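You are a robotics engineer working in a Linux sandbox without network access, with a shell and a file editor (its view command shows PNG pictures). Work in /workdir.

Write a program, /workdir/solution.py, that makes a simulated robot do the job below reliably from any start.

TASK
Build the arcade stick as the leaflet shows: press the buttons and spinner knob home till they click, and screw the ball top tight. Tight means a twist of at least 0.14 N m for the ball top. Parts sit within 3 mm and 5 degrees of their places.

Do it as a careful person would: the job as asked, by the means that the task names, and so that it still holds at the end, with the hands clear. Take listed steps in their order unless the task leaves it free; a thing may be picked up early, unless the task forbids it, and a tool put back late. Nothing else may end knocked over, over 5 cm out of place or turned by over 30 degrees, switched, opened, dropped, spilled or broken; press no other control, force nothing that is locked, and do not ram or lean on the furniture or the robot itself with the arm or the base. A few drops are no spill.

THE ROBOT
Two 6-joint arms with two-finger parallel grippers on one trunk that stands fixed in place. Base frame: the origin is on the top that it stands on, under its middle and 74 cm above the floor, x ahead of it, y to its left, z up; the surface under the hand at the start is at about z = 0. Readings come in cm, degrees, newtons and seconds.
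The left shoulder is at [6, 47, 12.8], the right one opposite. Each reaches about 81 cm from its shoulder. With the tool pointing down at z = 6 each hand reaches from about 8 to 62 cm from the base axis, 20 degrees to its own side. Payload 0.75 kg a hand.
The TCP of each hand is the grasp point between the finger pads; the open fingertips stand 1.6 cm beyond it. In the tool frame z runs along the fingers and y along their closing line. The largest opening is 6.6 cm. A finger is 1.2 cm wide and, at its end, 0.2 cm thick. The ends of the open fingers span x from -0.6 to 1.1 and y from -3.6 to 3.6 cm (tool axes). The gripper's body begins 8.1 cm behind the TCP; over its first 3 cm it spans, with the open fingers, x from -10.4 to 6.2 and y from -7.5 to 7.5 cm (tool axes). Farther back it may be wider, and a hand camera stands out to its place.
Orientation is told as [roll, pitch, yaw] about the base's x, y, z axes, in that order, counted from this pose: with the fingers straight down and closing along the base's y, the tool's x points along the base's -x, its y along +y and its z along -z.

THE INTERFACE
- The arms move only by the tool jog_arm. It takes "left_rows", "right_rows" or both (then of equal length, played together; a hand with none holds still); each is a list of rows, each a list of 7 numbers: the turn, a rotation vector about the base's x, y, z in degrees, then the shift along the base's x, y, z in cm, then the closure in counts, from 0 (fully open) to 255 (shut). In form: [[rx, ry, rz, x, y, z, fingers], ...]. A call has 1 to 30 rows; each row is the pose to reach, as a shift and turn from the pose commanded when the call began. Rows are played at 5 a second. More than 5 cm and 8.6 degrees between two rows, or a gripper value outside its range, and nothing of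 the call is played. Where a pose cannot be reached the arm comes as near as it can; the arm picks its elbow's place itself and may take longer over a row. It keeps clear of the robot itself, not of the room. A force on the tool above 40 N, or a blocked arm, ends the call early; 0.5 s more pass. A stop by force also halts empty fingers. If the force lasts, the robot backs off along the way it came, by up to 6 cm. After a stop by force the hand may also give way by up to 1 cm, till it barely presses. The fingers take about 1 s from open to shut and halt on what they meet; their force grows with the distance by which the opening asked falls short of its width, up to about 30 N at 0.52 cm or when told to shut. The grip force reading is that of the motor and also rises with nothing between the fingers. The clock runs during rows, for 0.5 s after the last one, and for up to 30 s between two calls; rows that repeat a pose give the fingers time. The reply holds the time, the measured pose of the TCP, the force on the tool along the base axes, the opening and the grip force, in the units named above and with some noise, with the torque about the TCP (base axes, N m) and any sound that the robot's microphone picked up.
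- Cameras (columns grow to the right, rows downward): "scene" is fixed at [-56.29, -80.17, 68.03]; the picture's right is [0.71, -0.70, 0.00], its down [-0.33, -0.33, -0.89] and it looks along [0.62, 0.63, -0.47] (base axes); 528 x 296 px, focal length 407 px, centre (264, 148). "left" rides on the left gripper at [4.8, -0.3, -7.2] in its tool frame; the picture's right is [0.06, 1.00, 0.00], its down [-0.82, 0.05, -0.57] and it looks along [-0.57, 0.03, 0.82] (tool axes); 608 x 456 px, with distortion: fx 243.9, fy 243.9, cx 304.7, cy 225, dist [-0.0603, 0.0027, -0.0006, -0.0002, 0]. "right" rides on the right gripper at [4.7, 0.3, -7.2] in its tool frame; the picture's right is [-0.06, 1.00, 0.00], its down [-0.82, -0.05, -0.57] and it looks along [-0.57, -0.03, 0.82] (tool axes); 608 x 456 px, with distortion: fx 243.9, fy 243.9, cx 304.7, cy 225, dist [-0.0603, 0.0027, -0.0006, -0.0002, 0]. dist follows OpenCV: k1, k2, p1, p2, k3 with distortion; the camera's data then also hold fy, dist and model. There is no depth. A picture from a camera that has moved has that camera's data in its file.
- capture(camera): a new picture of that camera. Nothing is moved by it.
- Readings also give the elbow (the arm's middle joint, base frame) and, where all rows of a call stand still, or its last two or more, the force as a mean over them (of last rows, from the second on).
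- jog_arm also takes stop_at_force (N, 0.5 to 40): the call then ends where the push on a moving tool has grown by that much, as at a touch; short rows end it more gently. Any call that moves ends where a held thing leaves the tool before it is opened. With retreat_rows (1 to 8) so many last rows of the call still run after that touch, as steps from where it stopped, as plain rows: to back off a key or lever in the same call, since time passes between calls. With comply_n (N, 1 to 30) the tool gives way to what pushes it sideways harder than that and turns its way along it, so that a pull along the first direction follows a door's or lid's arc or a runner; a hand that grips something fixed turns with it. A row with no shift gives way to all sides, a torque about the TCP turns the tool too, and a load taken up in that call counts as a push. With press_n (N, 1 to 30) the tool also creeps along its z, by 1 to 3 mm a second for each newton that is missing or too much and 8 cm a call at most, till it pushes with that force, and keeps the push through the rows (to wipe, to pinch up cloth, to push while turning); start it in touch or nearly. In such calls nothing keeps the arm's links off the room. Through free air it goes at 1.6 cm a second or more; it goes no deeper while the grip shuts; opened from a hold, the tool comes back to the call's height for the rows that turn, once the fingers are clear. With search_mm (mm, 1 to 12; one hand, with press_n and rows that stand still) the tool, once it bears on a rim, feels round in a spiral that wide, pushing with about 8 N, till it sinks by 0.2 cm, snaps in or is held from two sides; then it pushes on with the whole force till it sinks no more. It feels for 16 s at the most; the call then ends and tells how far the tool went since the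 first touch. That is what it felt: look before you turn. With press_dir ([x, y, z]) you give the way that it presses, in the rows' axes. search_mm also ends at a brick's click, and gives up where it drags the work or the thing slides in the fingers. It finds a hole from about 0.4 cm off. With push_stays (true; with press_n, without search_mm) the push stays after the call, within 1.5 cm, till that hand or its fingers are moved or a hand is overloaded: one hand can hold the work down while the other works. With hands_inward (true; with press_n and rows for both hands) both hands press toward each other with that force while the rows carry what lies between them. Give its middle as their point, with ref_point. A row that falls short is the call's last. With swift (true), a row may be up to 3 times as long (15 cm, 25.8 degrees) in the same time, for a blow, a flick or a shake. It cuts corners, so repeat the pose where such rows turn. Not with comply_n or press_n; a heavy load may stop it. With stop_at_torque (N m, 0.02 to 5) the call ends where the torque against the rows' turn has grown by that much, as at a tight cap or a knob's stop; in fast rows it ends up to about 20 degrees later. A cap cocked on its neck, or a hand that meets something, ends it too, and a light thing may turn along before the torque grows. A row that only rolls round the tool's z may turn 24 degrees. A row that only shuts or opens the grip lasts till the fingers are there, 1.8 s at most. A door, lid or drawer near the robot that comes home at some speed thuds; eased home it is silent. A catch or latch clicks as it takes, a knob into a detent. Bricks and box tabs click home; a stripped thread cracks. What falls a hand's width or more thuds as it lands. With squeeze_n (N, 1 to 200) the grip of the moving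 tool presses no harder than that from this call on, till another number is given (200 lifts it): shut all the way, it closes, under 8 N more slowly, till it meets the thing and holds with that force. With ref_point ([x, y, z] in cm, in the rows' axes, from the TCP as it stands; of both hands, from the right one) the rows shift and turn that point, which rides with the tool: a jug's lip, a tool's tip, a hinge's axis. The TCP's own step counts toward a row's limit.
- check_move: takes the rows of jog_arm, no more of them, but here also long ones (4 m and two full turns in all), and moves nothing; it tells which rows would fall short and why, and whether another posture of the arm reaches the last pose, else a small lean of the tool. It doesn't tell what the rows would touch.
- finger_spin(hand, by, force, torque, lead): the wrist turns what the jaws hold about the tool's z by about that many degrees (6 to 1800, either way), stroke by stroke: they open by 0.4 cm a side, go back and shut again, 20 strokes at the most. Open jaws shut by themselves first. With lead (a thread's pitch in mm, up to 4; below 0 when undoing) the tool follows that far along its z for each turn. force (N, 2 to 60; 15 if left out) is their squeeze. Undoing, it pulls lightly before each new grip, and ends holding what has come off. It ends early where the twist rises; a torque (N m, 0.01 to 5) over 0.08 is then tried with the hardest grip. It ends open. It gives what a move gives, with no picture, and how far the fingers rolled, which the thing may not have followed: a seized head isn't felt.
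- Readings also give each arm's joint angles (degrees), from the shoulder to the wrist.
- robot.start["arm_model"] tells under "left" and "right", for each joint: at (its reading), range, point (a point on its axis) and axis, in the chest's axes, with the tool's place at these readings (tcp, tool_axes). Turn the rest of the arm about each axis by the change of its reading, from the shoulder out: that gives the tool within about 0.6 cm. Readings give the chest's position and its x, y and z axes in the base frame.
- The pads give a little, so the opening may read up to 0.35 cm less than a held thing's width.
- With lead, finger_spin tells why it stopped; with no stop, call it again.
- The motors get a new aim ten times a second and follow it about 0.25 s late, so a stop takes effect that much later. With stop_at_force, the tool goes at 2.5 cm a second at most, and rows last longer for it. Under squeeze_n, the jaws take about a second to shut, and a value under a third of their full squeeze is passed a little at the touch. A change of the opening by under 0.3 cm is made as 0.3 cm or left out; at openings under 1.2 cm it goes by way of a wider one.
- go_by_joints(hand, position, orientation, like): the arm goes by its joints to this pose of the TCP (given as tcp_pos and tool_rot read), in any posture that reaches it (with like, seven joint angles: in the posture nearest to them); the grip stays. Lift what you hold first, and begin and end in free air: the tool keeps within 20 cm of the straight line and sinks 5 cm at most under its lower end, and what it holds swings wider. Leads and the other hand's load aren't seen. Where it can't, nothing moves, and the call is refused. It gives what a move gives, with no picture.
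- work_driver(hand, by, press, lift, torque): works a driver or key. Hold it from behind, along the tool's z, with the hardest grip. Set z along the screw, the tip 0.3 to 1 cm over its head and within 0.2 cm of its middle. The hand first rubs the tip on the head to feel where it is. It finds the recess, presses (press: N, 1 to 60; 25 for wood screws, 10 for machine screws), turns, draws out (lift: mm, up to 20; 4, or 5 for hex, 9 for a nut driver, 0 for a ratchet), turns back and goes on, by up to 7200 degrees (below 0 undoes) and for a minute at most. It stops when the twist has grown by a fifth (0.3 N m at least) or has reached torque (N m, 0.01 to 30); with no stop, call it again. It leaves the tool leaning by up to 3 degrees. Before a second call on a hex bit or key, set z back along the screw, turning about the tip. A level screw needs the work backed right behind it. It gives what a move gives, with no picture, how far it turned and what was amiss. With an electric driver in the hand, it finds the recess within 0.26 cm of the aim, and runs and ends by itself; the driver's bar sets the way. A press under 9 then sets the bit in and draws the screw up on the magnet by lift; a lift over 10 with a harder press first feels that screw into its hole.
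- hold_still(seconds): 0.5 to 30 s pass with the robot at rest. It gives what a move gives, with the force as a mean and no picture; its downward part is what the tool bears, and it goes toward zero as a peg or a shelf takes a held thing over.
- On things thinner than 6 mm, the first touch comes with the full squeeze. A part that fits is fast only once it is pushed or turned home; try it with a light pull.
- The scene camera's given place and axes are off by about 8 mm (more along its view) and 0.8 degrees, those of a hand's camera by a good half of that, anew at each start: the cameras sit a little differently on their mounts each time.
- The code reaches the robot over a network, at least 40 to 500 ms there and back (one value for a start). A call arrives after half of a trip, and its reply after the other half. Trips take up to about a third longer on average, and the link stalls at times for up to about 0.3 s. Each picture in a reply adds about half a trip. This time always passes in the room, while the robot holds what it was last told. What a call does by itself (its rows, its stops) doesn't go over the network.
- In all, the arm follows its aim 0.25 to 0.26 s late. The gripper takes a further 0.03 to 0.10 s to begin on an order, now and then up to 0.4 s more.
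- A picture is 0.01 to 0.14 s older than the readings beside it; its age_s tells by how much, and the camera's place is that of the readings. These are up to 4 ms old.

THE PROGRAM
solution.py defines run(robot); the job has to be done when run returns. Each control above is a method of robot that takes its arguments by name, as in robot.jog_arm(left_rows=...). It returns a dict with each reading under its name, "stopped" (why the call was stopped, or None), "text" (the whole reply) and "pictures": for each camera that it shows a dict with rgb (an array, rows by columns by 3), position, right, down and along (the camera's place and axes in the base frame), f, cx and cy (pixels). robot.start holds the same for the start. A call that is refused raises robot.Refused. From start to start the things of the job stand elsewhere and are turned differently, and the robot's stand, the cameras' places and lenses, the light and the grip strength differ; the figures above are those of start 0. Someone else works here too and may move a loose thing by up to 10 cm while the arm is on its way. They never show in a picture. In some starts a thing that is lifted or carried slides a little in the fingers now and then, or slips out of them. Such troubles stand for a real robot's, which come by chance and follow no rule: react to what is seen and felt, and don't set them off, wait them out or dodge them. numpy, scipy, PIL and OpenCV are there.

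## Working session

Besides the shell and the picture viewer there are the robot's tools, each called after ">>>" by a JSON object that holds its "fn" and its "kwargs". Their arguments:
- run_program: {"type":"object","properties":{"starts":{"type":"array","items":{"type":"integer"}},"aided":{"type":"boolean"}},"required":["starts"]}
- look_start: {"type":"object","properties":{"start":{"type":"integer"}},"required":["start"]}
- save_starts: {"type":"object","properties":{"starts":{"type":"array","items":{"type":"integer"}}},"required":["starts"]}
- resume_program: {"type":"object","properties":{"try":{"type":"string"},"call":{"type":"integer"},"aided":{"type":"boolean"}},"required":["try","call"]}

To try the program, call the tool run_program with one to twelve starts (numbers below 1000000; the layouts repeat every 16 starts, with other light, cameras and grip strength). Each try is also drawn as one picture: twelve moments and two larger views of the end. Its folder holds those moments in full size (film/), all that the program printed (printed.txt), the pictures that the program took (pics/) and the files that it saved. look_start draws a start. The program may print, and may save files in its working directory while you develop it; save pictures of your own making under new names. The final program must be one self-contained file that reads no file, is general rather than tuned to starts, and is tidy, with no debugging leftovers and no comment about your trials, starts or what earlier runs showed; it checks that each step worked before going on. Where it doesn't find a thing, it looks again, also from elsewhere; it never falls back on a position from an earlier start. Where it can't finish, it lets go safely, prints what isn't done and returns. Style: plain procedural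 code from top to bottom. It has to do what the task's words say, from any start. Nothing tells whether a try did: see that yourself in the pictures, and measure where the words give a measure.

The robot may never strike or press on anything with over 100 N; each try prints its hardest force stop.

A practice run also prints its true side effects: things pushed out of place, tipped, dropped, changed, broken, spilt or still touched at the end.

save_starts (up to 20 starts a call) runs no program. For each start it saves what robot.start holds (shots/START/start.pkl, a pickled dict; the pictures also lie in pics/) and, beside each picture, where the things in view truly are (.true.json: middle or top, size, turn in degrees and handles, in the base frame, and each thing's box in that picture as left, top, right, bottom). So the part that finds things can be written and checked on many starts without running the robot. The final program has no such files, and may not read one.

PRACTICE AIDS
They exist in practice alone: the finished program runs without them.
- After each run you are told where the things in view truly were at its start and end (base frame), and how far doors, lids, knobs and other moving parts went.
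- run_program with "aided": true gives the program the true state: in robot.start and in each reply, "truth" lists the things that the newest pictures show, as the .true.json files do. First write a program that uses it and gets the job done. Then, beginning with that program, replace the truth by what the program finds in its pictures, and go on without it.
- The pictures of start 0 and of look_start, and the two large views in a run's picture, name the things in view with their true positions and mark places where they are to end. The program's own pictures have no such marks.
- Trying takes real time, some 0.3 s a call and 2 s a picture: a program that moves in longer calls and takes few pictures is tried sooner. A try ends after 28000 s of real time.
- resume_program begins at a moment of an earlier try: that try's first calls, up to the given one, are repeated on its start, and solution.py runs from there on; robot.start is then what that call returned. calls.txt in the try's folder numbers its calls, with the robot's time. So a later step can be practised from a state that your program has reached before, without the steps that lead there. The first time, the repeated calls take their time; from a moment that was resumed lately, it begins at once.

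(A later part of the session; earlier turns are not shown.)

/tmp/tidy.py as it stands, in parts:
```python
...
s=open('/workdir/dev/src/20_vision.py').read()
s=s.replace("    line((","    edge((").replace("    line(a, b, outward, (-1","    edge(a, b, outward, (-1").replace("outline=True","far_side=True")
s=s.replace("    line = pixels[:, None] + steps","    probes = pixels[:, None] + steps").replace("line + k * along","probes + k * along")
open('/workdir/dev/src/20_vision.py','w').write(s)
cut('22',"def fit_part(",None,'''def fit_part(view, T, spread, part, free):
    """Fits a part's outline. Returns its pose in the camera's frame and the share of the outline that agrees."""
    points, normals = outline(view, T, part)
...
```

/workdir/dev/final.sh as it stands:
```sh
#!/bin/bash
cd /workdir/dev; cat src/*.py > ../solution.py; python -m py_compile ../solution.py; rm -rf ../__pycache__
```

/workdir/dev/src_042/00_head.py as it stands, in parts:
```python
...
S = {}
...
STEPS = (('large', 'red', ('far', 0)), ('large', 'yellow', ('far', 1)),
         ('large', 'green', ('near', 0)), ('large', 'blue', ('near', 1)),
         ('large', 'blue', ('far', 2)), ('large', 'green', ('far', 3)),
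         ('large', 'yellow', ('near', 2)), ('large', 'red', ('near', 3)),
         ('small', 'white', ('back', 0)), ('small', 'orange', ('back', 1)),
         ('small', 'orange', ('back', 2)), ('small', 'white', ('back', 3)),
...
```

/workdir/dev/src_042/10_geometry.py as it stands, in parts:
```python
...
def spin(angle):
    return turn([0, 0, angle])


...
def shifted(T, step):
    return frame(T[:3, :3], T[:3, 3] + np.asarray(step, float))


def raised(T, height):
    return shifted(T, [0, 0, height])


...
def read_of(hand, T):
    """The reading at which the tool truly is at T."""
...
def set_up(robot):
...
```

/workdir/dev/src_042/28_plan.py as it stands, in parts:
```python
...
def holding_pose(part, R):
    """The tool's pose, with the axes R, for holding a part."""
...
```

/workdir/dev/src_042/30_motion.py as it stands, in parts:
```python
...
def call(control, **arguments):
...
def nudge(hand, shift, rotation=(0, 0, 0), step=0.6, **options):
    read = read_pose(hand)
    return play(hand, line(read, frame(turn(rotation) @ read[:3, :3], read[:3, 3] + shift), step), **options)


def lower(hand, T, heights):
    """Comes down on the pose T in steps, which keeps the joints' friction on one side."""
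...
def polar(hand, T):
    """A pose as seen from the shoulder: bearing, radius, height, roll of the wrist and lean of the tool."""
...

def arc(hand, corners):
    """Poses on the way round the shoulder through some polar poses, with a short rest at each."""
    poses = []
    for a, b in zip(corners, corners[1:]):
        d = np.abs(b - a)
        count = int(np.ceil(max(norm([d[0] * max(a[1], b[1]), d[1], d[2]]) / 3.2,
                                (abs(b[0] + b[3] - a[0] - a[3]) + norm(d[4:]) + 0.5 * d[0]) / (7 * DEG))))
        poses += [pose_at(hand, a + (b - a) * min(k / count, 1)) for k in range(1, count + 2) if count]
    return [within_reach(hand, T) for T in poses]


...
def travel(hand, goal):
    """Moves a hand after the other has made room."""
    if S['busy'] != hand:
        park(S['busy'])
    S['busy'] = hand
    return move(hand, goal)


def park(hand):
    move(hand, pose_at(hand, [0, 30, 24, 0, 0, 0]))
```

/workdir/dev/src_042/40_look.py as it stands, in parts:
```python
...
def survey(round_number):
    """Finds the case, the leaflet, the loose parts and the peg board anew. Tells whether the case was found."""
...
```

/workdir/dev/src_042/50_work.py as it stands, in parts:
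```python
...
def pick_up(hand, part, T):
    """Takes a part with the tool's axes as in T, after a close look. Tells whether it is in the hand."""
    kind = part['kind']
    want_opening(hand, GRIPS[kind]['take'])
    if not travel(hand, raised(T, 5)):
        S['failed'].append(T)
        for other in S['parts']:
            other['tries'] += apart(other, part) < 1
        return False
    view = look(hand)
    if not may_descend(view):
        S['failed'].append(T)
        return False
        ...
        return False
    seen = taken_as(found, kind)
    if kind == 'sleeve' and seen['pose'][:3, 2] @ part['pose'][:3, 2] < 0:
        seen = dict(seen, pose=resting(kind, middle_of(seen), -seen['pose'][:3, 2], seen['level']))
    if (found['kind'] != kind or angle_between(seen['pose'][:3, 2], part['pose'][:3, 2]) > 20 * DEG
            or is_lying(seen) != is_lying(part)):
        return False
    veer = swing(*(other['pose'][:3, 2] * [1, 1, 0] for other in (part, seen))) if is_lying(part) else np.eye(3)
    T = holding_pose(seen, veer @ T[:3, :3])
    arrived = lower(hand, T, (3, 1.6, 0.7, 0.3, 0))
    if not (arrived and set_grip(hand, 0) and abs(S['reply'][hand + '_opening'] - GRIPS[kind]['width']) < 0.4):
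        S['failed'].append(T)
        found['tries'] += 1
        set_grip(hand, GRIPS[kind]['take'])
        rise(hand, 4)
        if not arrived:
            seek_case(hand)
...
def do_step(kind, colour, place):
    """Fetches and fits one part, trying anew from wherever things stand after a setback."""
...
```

View /workdir/pics/a.png

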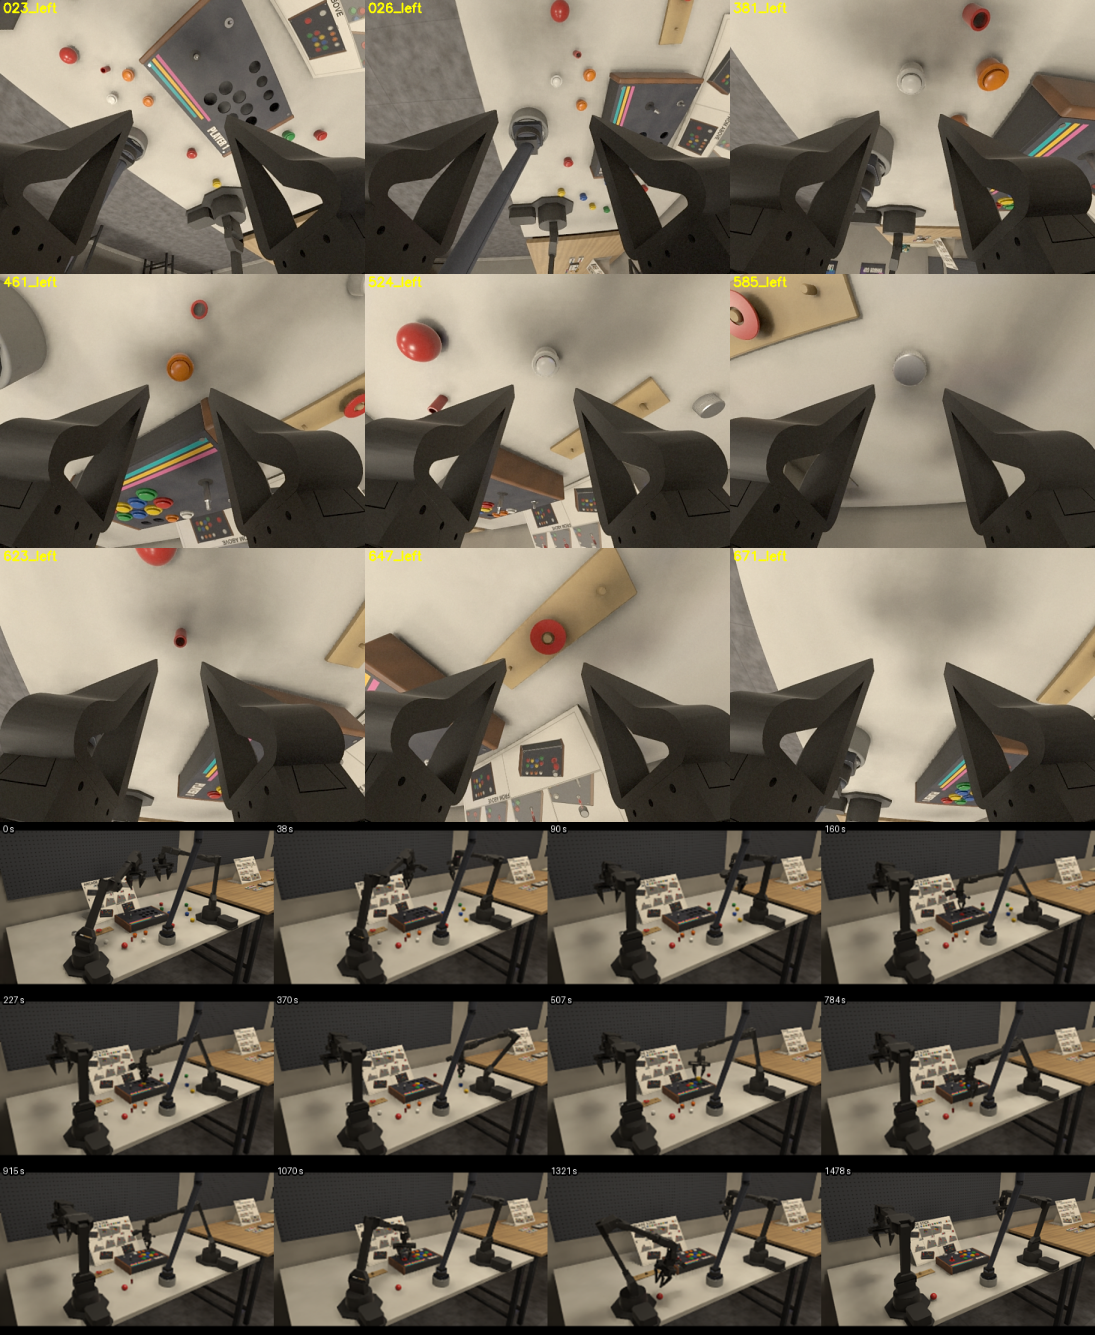

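```bash
cd /workdir/dev; cat > ../solution.py <<'E'
import numpy as np, re
from scipy.spatial.transform import Rotation as Ro
D=np.diag([-1,1,-1.])
def run(robot):
    print([(t['centre'],t['tilt']) for t in robot.start.get('truth') or [] if 'ball' in t['name']])
    r=robot.hold_still(seconds=0.5); print(r['left_tcp_pos'],r['left_tool_rot'],r['left_joint angles'])
    R0=Ro.from_euler('xyz',r['left_tool_rot'],degrees=True).as_matrix()@D; p0=np.array(r['left_tcp_pos'])
    sh=np.array([6,47.,0]); first=True
    for az in (-100,):
      for roll in (0,45,90,135):
        for tilt in (20,0,-12,-24,-36,-48,-60):
            out=''
            for rad in (10,11,12,13,14,15,16,17,18,20):
                R=(Ro.from_euler('z',az,degrees=True)*Ro.from_euler('y',-tilt,degrees=True)*Ro.from_euler('z',roll,degrees=True)).as_matrix()@D
                c=sh+[rad*np.cos(np.radians(az)),rad*np.sin(np.radians(az)),1.55]
                p=c-R@[.25,0,.75]
                rv=Ro.from_matrix(R@R0.T).as_rotvec(degrees=True)
                rows=[[*map(float,rv),*map(float,p+[0,0,h]-p0),60] for h in (0,)]
                t=robot.check_move(left_rows=rows)['text']
                ok='short' not in t or 'no row' in t.lower() or 'all rows' in t.lower()
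                if first or (roll==0 and tilt==-24 and rad in (13,20)): print(rad,t[:400]); first=False
                out+='#' if ok else '.'
            print(az,roll,tilt,out)
E
```

```text
(no output)
```

>>> {"fn": "resume_program", "kwargs": {"try": "042_start155", "call": 621, "aided": true}}

```text
start 155: the program ran to its end; ended at 1132 s after 281 calls; force stops 0; side effects: none; picture: runs/043_start155/film.png
truly, at the start (base frame, cm): arcade stick case middle [29.8, -3.0, 4.6], turned -90.0 degrees; shaft sleeve middle [11.4, 17.1, 1.3], turned 79.0 degrees; dust washer middle [31.5, 28.7, 2.1], turned -85.0 degrees; large arcade button middle [46.7, -35.0, 1.2], turned 144.0 degrees; large arcade button middle [33.5, -51.3, 1.2], turned -82.0 degrees; large arcade button middle [25.4, -46.6, 1.2], turned -168.0 degrees; large arcade button middle [19.8, -37.5, 1.2], turned -101.0 degrees; large arcade button middle [28.5, -27.6, 1.2], turned -47.0 degrees; large arcade button middle [10.0, -32.5, 1.2], turned 107.0 degrees; large arcade button middle [38.2, -28.4, 1.2], turned -9.0 degrees; large arcade button middle [11.6, -15.0, 1.2], turned 151.0 degrees; small arcade button middle [17.6, 30.8, 1.2], turned 138.0 degrees; small arcade button middle [13.6, 5.6, 1.2], turned 108.0 degrees; small arcade button middle [14.5, 12.9, 1.2], turned -10.0 degrees; small arcade button middle [7.1, 11.8, 1.2], turned 166.0 degrees; spinner knob middle [38.2, 42.2, 0.9], turned -57.0 degrees
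truly, at the end (base frame, cm): arcade stick case middle [29.8, -3.0, 4.6], turned -90.0 degrees; large arcade button middle [26.9, -13.2, 5.2], turned 165.0 degrees; large arcade button middle [30.8, -13.2, 5.2], turned -23.0 degrees; large arcade button middle [31.4, -5.8, 5.2], turned -88.0 degrees; large arcade button middle [31.4, -9.5, 5.2], turned -75.0 degrees; large arcade button middle [27.5, -5.8, 5.2], turned 62.0 degrees; large arcade button middle [27.5, -9.5, 5.2], turned -22.0 degrees; large arcade button middle [26.1, -2.2, 5.2], turned 112.0 degrees; large arcade button middle [30.0, -2.2, 5.2], turned 131.0 degrees; small arcade button middle [36.8, -13.2, 5.2], turned 73.0 degrees; small arcade button middle [36.8, -9.5, 5.2], turned -59.0 degrees; ball top middle [3.7, 34.0, 1.7], turned -93.0 degrees; peg board middle [31.3, 28.8, 1.2], turned -85.0 degrees
[]
[3.66, 34.49, 8.19] [-3.8, 24.4, -100.1] [96.9, -18.5, 0.0, 142.5, 2.4, 80.5, -3.4]
10 left hand would fall short: row 1 (row 1: the arm would meet the robot's body; short by 6.3 cm and 43.0 degrees; no clear posture reaches the last pose from here)
-100 0 20 ..........
-100 0 0 ....######
-100 0 -12 ...#######
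13 every row is in reach
20 every row is in reach
-100 0 -24 ...#######
-100 0 -36 ...#######
-100 0 -48 ...#######
-100 0 -60 ...#######
-100 45 20 .........#
-100 45 0 .......###
-100 45 -12 .....#####
-100 45 -24 ....######
-100 45 -36 ....######
-100 45 -48 ....######
-100 45 -60 ...#######
-100 90 20 ..........
-100 90 0 ........##
-100 90 -12 .......###
-100 90 -24 ......####
-100 90 -36 .....#####
-100 90 -48 .....#####
-100 90 -60 .....#####
-100 135 20 ..........
-100 135 0 .........#
-100 135 -12 ........##
-100 135 -24 .......###
-100 135 -36 .......###
-100 135 -48 .......###
-100 135 -60 ......####
```

>>> {"fn": "save_starts", "kwargs": {"starts": [155]}}

```text
shots/155: start.pkl, pics/000_scene.true.json, pics/000_right.true.json, pics/000_left.true.json
```

```bash
cd /workdir/dev; cat res.py; grep -n "def set_up" -A28 src/10_geometry.py; sed -n '1,30p;52,80p' devlog.py | cut -c1-200; sed -n '/^def taken_as/,$p' src/26_detect.py
```

```text
import sys,pickle,base64,os
L=pickle.load(open(f'/workdir/runs/{sys.argv[1]}/log.pkl','rb'));n=int(sys.argv[2]);assert L[n][0]=='capture',[k for k in range(n-9,n+9) if L[k][0]=='capture']
k=n
while 'left_tcp_pos' not in L[k][2] or L[k][0]=='capture': k-=1
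st=pickle.loads(L[n][4]);print(st['held'],len(st['fitted']))
open('/tmp/snap.py','w').write('SNAP = %r\n'%base64.b64encode(pickle.dumps((st,L[k][2]))))
os.system('/workdir/dev/mk.sh /tmp/snap.py '+' '.join(sys.argv[3:]))
155:def set_up(robot):
156-    S.clear()
157-    S.update(robot=robot, reply=robot.start, heard='', busy='right', shoulder={}, mount={}, last_seen={}, grip={})
158-    S.update(x=np.zeros(51), P=np.diag(np.square(ARM_SD * 2 + [0, 0, 0])))
159-    S.update(leaflet=None, board=None, table_colour={hand: np.full(3, 140.0) for hand in HANDS})
160-    S.update(parts=[], held={}, fitted={}, ball_axis=UP, ball_guess=np.array([1.0, 0, 0]))
161-    # Setbacks: kinds of parts that may have fallen, tool poses that failed, and pictures at odds with the case's place.
162-    S.update(upset=set(), failed=[], doubts=0)
163-    for hand in HANDS:
164-        model = robot.start['arm_model'][hand]
165-        points = np.array(model['point'])
166-        S['shoulder'][hand] = points[1] + robot.start['chest position']
167-        S['links'] = norm(points[3] - points[1]), norm(points[5] - points[3]), norm(model['tcp'] - points[5])
168-        S['mount'][hand] = inverse(read_pose(hand)) @ picture_pose(robot.start['pictures'][hand])
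169-        S['last_seen'][hand] = read_pose(hand)
170-        S['grip'][hand] = 0
171-        S['held'][hand] = None
172-
173-
174-# ---------------------------------------------------------------- self-calibration (a Kalman filter)
175-
176-def slopes(predict, x):
177-    """How the pose given by predict(x) changes with each element of x."""
178-    back = inverse(predict(x))
179-    H = np.zeros((6, len(x)))
180-    for k in np.flatnonzero(np.diag(S['P']) > 0):
181-        D = back @ predict(x + 1e-5 * (np.arange(len(x)) == k))
182-        H[:, k] = np.r_[D[2, 1], D[0, 2], D[1, 0], D[:3, 3]] / 1e-5
183-    return H
# ---- development logging (not part of the final program)
import pickle, traceback, time, copy
LOG = []
def say(*a):
    with open('say.txt', 'a') as f: print(*a, file=f)
def snapshot(): return copy.deepcopy({k: S[k] for k in S if k not in ('robot', 'reply')})
class Logged:
    def __init__(self, robot):
        self.robot, self.start, self.Refused, self.n = robot, robot.start, robot.Refused, 0
        self.keep('start', {}, robot.start)
    def keep(self, name, kw, r):
        pics = {c: dict(p, rgb=cv2.imencode('.jpg', p['rgb'], [1, 97, cv2.IMWRITE_JPEG_SAMPLING_FACTOR, cv2.IMWRITE_JPEG_SAMPLING_FACTOR_444])[1]) for c, p in (r.get('pictures') or {}).items()}
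        LOG.append((name, kw, {k: v for k, v in r.items() if k != 'pictures'}, pics, pickle.dumps(snapshot()) if name == 'capture' else None))
        extra = [l[:200] for l in r['text'].split('\n') if l and not l.startswith(('stops so far', 'left_', 'right_', 'chest', 'time_s', 'truth', 'left ', 'right '))]
        if extra and name not in ('capture', 'start'): say('      ', len(LOG) - 1, name, {k: v for k, v in kw.items() if 'rows' not in k and k != 'press_dir'}, *extra)
    def __getattr__(self, name):
        def f(**kw):
            r = getattr(self.robot, name)(**kw); self.n += 1
            self.keep(name, kw, r)
            return r
        return f
def show(h, tag=''):
    r = S['reply']
    say(len(LOG) - 1, tag, 't', r['time_s'], np.round(tool_pose(h)[:3, 3], 2), 'F', r[h + '_contact_force'], 'open', r[h + '_opening'])
def truth(name=''):
    src = [l for l in LOG if l[2].get('truth')]
    return [t for t in src[-1][2]['truth'] if name in t['name']] if src else []
def near(p):
    c = sorted([t for t in truth() if t['size'][0] < 5], key=lambda t: norm(np.array(t['centre'][:2]) - p[:2]))
    return (c[0]['name'][:5], c[0]['centre'], c[0]['tilt']) if c else ''
trace('look_near', lambda r, *a: [a])
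trace('do_step', lambda r, *a: ['=====', 'OK' if r else 'FAIL', a])
_run = run
if 'SNAP' in globals():
    def _run(robot):
        st, reply = pickle.loads(__import__('base64').b64decode(SNAP))
        S.update({'ball_axis': UP, 'ball_guess': np.array([1.0, 0, 0])}, upset=set(), doubts=0, failed=[]); S.update(st); S.update(robot=robot, reply=reply); [p.setdefault('tries', 0) for p in S['part
        if 'resumed' in globals(): resumed()
        else:
            for step in STEPS:
                if step[2] not in S['fitted'] and not do_step(*step): break
        park(S['busy'])
def run(robot):
    np.set_printoptions(precision=2, suppress=True, linewidth=200, legacy='1.25')
    try: _run(Logged(robot))
    except Exception: say(traceback.format_exc()); print(traceback.format_exc()[-600:])
    pickle.dump(LOG, open('log.pkl', 'wb'))
trace('has_fallen', lambda r, *a: [r])
trace('take_back', lambda r, h, *a: [is_holding(h), S['reply'][h + '_opening']])
trace('seek_case', lambda r, h: [S['x'][48:] * [1, 1, 1 / DEG]])
def taken_as(part, kind):
    """A seen part as one of a kind.

    A button over a hole sits half in it. A ball whose hole was not found has it where it was not looked for.
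    """
    if kind in ('large', 'small') and part['level'] == PANEL_Z:
        for place in HOLES:
            if place not in S['fitted'] and norm((middle_of(part) - seat_pose(place, 0)[:3, 3])[:2]) < 1.2:
                return dict(part, kind=kind, pose=seat_pose(place, -0.6))
    if kind == part['kind'] != 'ball':
        return part
    axis = UP if kind != 'ball' else S['ball_axis']
    if axis is None:
        axis = S['ball_guess']
    level = part['level'] if kind == 'washer' or part['level'] != PEG_Z else 0
    return dict(part, kind=kind, level=level, pose=resting(kind, middle_of(part), axis, level))
```

```bash
cd /workdir/dev; cat > ../solution.py <<'E'
import numpy as np, re
from scipy.spatial.transform import Rotation as Ro
D=np.diag([-1,1,-1.])
def run(robot):
    r=robot.hold_still(seconds=0.5)
    R0=Ro.from_euler('xyz',r['left_tool_rot'],degrees=True).as_matrix()@D; p0=np.array(r['left_tcp_pos'])
    sh=np.array([6,47.,0])
    def ok(az,tilt,side,rad,z):
        R=(Ro.from_euler('z',az,degrees=True)*Ro.from_euler('y',-tilt,degrees=True)*Ro.from_euler('x',side,degrees=True)).as_matrix()@D
        p=sh+[rad*np.cos(np.radians(az)),rad*np.sin(np.radians(az)),z]
        return 'every row' in robot.check_move(left_rows=[[*map(float,Ro.from_matrix(R@R0.T).as_rotvec(degrees=True)),*map(float,p-p0),60]])['text']
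    def least(az,tilt,side,z):
        a,b=9,17
        for _ in range(5):
            m=(a+b)/2
            if ok(az,tilt,side,m,z): b=m
            else: a=m
        return b
    for az in (-100,-60,-20,20):
        print('az',az,[[least(az,t,0,z) for z in (2.2,)] for t in (0,-12,-24,-40)])
    for z in (4,7,10,14,20):
        print('z',z,[least(-100,t,0,z) for t in (0,-12,-24,-40)])
    print('side',[least(-100,t,15,2.2) for t in (0,-12,-24,-40)])
E
```

```text
(no output)
```

>>> {"fn": "resume_program", "kwargs": {"try": "042_start155", "call": 621}}

```text
start 155: the program ran to its end; ended at 1120 s after 201 calls; force stops 0; side effects: none; picture: runs/045_start155/film.png
truly, at the start (base frame, cm): arcade stick case middle [29.8, -3.0, 4.6], turned -90.0 degrees; shaft sleeve middle [11.4, 17.1, 1.3], turned 79.0 degrees; dust washer middle [31.5, 28.7, 2.1], turned -85.0 degrees; large arcade button middle [46.7, -35.0, 1.2], turned 144.0 degrees; large arcade button middle [33.5, -51.3, 1.2], turned -82.0 degrees; large arcade button middle [25.4, -46.6, 1.2], turned -168.0 degrees; large arcade button middle [19.8, -37.5, 1.2], turned -101.0 degrees; large arcade button middle [28.5, -27.6, 1.2], turned -47.0 degrees; large arcade button middle [10.0, -32.5, 1.2], turned 107.0 degrees; large arcade button middle [38.2, -28.4, 1.2], turned -9.0 degrees; large arcade button middle [11.6, -15.0, 1.2], turned 151.0 degrees; small arcade button middle [17.6, 30.8, 1.2], turned 138.0 degrees; small arcade button middle [13.6, 5.6, 1.2], turned 108.0 degrees; small arcade button middle [14.5, 12.9, 1.2], turned -10.0 degrees; small arcade button middle [7.1, 11.8, 1.2], turned 166.0 degrees; spinner knob middle [38.2, 42.2, 0.9],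 turned -57.0 degrees
truly, at the end (base frame, cm): arcade stick case middle [29.8, -3.0, 4.6], turned -90.0 degrees; large arcade button middle [26.9, -13.2, 5.2], turned 165.0 degrees; large arcade button middle [30.8, -13.2, 5.2], turned -23.0 degrees; large arcade button middle [31.4, -5.8, 5.2], turned -88.0 degrees; large arcade button middle [31.4, -9.5, 5.2], turned -75.0 degrees; large arcade button middle [27.5, -5.8, 5.2], turned 62.0 degrees; large arcade button middle [27.5, -9.5, 5.2], turned -22.0 degrees; large arcade button middle [26.1, -2.2, 5.2], turned 112.0 degrees; large arcade button middle [30.0, -2.2, 5.2], turned 131.0 degrees; small arcade button middle [36.8, -13.2, 5.2], turned 73.0 degrees; small arcade button middle [36.8, -9.5, 5.2], turned -59.0 degrees; ball top middle [3.7, 34.0, 1.7], turned -93.0 degrees; peg board middle [31.3, 28.8, 1.2], turned -85.0 degrees
az -100 [[14.0], [12.75], [13.0], [13.25]]
az -60 [[16.0], [16.25], [16.0], [17]]
az -20 [[17], [17], [17], [17]]
az 20 [[17], [17], [17], [17]]
z 4 [13.75, 12.75, 13.0, 13.25]
z 7 [12.75, 12.75, 13.0, 13.25]
z 10 [12.5, 12.75, 13.0, 13.0]
z 14 [12.5, 12.75, 12.75, 13.0]
z 20 [12.5, 12.5, 12.75, 12.75]
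side [13.75, 13.0, 13.25, 13.75]
```

```bash
cd /workdir/dev; python - <<'E'
p='src/30_motion.py'; s=open(p).read()
a='''def arc(hand, corners):'''
b='''def off_the_foot(hand, T):
    """A pose for taking, moved away from the arm's own foot if it is too near, by no more than the pads allow."""
    azimuth, radius = polar(hand, read_of(hand, T))[:2]
    return shifted(T, spin(azimuth) @ [np.clip(14.2 - radius, 0, 0.7), 0, 0])


def arc(hand, corners):'''
assert s.count(a)==1; open(p,'w').write(s.replace(a,b))
p='src/50_work.py'; s=open(p).read()
for a,b in (("if not travel(hand, raised(T, 5)):","if not travel(hand, raised(off_the_foot(hand, T), 5)):"),
            ("T = holding_pose(seen, veer @ T[:3, :3])","T = off_the_foot(hand, holding_pose(seen, veer @ T[:3, :3]))")):
    assert s.count(a)==1; s=s.replace(a,b)
open(p,'w').write(s)
import pickle,base64
st=pickle.load(open('../shots/155/start.pkl','rb'))
for p in st['pictures'].values(): p['rgb']=None
open('/tmp/late.py','w').write('START = %r\n'%base64.b64encode(pickle.dumps(st))+'''
import pickle as _p, base64 as _b
def run(robot):
    robot.start = _p.loads(_b.b64decode(START))
    set_up(robot); call('hold_still', seconds=0.5)
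    for kind, colour, place in STEPS[:15]: S['fitted'][place] = dict(kind=kind, colour=colour)
    nudge('left', [0, -5, 20], step=2)
    survey(0)
    do_step(*STEPS[15]); park(S['busy'])
''')
E
./mk.sh /tmp/late.py; sed -i 's/^    return \[r, S\[.held.\]\[h\].*//' /dev/null
```

```text
sed: couldn't edit /dev/null: not a regular file
```

>>> {"fn": "resume_program", "kwargs": {"try": "042_start155", "call": 621, "aided": true}}

```text
start 155: the program ran to its end; ended at 1607 s after 163 calls; force stops 0; side effects: none; picture: runs/046_start155/film.png
truly, at the start (base frame, cm): arcade stick case middle [29.8, -3.0, 4.6], turned -90.0 degrees; shaft sleeve middle [11.4, 17.1, 1.3], turned 79.0 degrees; dust washer middle [31.5, 28.7, 2.1], turned -85.0 degrees; large arcade button middle [46.7, -35.0, 1.2], turned 144.0 degrees; large arcade button middle [33.5, -51.3, 1.2], turned -82.0 degrees; large arcade button middle [25.4, -46.6, 1.2], turned -168.0 degrees; large arcade button middle [19.8, -37.5, 1.2], turned -101.0 degrees; large arcade button middle [28.5, -27.6, 1.2], turned -47.0 degrees; large arcade button middle [10.0, -32.5, 1.2], turned 107.0 degrees; large arcade button middle [38.2, -28.4, 1.2], turned -9.0 degrees; large arcade button middle [11.6, -15.0, 1.2], turned 151.0 degrees; small arcade button middle [17.6, 30.8, 1.2], turned 138.0 degrees; small arcade button middle [13.6, 5.6, 1.2], turned 108.0 degrees; small arcade button middle [14.5, 12.9, 1.2], turned -10.0 degrees; small arcade button middle [7.1, 11.8, 1.2], turned 166.0 degrees; spinner knob middle [38.2, 42.2, 0.9], turned -57.0 degrees
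truly, at the end (base frame, cm): arcade stick case middle [29.8, -3.0, 4.6], turned -90.0 degrees; dust washer middle [28.6, 6.8, 5.7], turned -72.0 degrees; large arcade button middle [26.9, -13.2, 5.2], turned 165.0 degrees; large arcade button middle [30.8, -13.2, 5.2], turned -23.0 degrees; large arcade button middle [31.4, -5.8, 5.2], turned -88.0 degrees; large arcade button middle [31.4, -9.5, 5.2], turned -75.0 degrees; large arcade button middle [27.5, -5.8, 5.2], turned 62.0 degrees; large arcade button middle [27.5, -9.5, 5.2], turned -22.0 degrees; large arcade button middle [26.1, -2.2, 5.2], turned 112.0 degrees; large arcade button middle [30.0, -2.2, 5.2], turned 131.0 degrees; small arcade button middle [36.8, -13.2, 5.2], turned 73.0 degrees; small arcade button middle [36.8, -5.8, 5.2], turned 73.0 degrees; small arcade button middle [36.8, -9.5, 5.2], turned -59.0 degrees; small arcade button middle [36.8, -2.2, 5.2], turned -164.0 degrees; spinner knob middle [36.4, 7.4, 6.8], turned -58.0 degrees; ball top middle [28.6, 6.8, 9.9], turned -26.0 degrees
```

```bash
cd /workdir/dev; r=$(ls ../runs | tail -1); ./sy $r 0 9999 150 | grep -v 'finger_spin\|keep_case_in_sight ok' | head -70
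```

```text
45 survey True [ 29.96 -3.13 269.3 ] [46.43 5.1 ] None 
45 choose (ball, red, ball) red ball [ 4.5 34.1 1.6] L0 up1.00 m0.85 s5 v0.4
45 plan_carry (left, tilt, -24, -24, side, 0.0, roll, -3, 48, array([28. , 22. , 0. , 0.08])) 4.6
49 see_hole [0. 0. 1.] 0.79
56 pick_up OK 3.3 red ball [ 4.3 34.4 1.6] L0 up1.00 m0.93 s16 v0.9 (ball , [3.9, 34.6, 4.8], 56)
59 see_hole None 0.79
61 see_hole [-0.5 0.86 -0.06] 0.33
62 see_underside 1.0457837522901754 [ 0.85 -0.5 -0.17] lean 94 91
64 see_held ok [0.99 0.99] [1.09 0.01 0.95] lean 37.9 (ball , [22.3, 2.1, 11.2], 35)
72 choose (ball, red, ball) red ball [22.4 2.1 7.3] L5.5 up0.79 m0.93 s6 v1.0
72 plan_turn (left, tilt, 14, -21, side, 0.0, roll, -52, 23, array([36. , 34. , 0. , 0.11])) 3.0
74 see_hole [0.33 0.51 0.79] 0.79
82 pick_up OK 3.23 red ball [22.3 2.1 7.3] L5.5 up0.79 m0.91 s17 v1.0 (large, [26.1, -2.2, 5.2], 0)
86 see_hole [-0.01 1. 0.07] 0.12
88 see_underside 0.021162107550487932 [ 0.41 0.02 -0.91] lean 86 []
91 see_held ok [0.93 0.93] [0.17 0. 0.71] lean 4.7 (ball , [35.1, 34.3, 6.5], 4)
98 choose (ball, red, ball) red ball [36. 34. 1.6] L0 up1.00 m0.91 s6 v1.0
98 plan_carry (left, tilt, 0, 0, side, 0.0, roll, 3, 30, None) 0.5
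100 see_hole [0. 0. 1.] 0.8
107 pick_up OK 3.33 red ball [36.1 34. 1.6] L0 up1.00 m0.94 s16 v1.0 (ball , [35.1, 34.2, 4.2], 2)
111 see_hole [0.01 0.89 0.45] 0.11
112 see_underside 0.009174769108265144 [ 0.01 0. -1. ] lean 63 63
114 see_held ok [0.92 0.92] [0.27 0.01 0.64] lean 0.5 (shaft, [28.6, 6.8, 6.9], 0)
117 see_held ok [0.93 0.93] [0.27 0.01 0.64] lean 0.9 (ball , [28.7, 6.7, 11.7], 0)
124 see_held ok [0.93 0.93] [0.27 0.01 0.64] lean 0.6 (shaft, [28.6, 6.8, 6.9], 0)
124 enter OK [3.11 0.07 0.57]
161 see_seated OK [-0.07 0.01 1. ] (shaft, [28.6, 6.8, 6.9], 0)
161 do_step ===== OK (ball, red, ball)
```

```bash
cd /workdir/dev && ./final.sh; wc -l /workdir/solution.py; awk 'length>120' /workdir/solution.py | wc -l; grep -n -i -E "truth|debug|open\(|pickle|trial|start [0-9]" /workdir/solution.py | head; python3 -c "import ast;ast.parse(open('/workdir/solution.py').read());print('ok')"; diff -r src src_042
```

```text
2009 /workdir/solution.py
0
1627:    trials = [(0, 0, (0.02, 0.03, 0.02, 0.15, 0.1, 0.1)), (0.1, 0, (0.05, 0.25, 0.05, 0.3, 0.15, 0.4))]
1629:        trials += [(0.07, pitch, (0.03, 0.06, 0.02, 0.18, 0.1, 0.15)) for pitch in (0.13, -0.13, 0.3, -0.3, 0.5, -0.5)]
1631:    for handicap, pitch, doubts in trials:
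ok
diff -r src/30_motion.py src_042/30_motion.py
122,127d121
< def off_the_foot(hand, T):
<     """A pose for taking, moved away from the arm's own foot if it is too near, by no more than the pads allow."""
<     azimuth, radius = polar(hand, read_of(hand, T))[:2]
<     return shifted(T, spin(azimuth) @ [np.clip(14.2 - radius, 0, 0.7), 0, 0])
< 
< 
diff -r src/50_work.py src_042/50_work.py
75c75
<     if not travel(hand, raised(off_the_foot(hand, T), 5)):
---
>     if not travel(hand, raised(T, 5)):
103c103
<     T = off_the_foot(hand, holding_pose(seen, veer @ T[:3, :3]))
---
>     T = holding_pose(seen, veer @ T[:3, :3])
```

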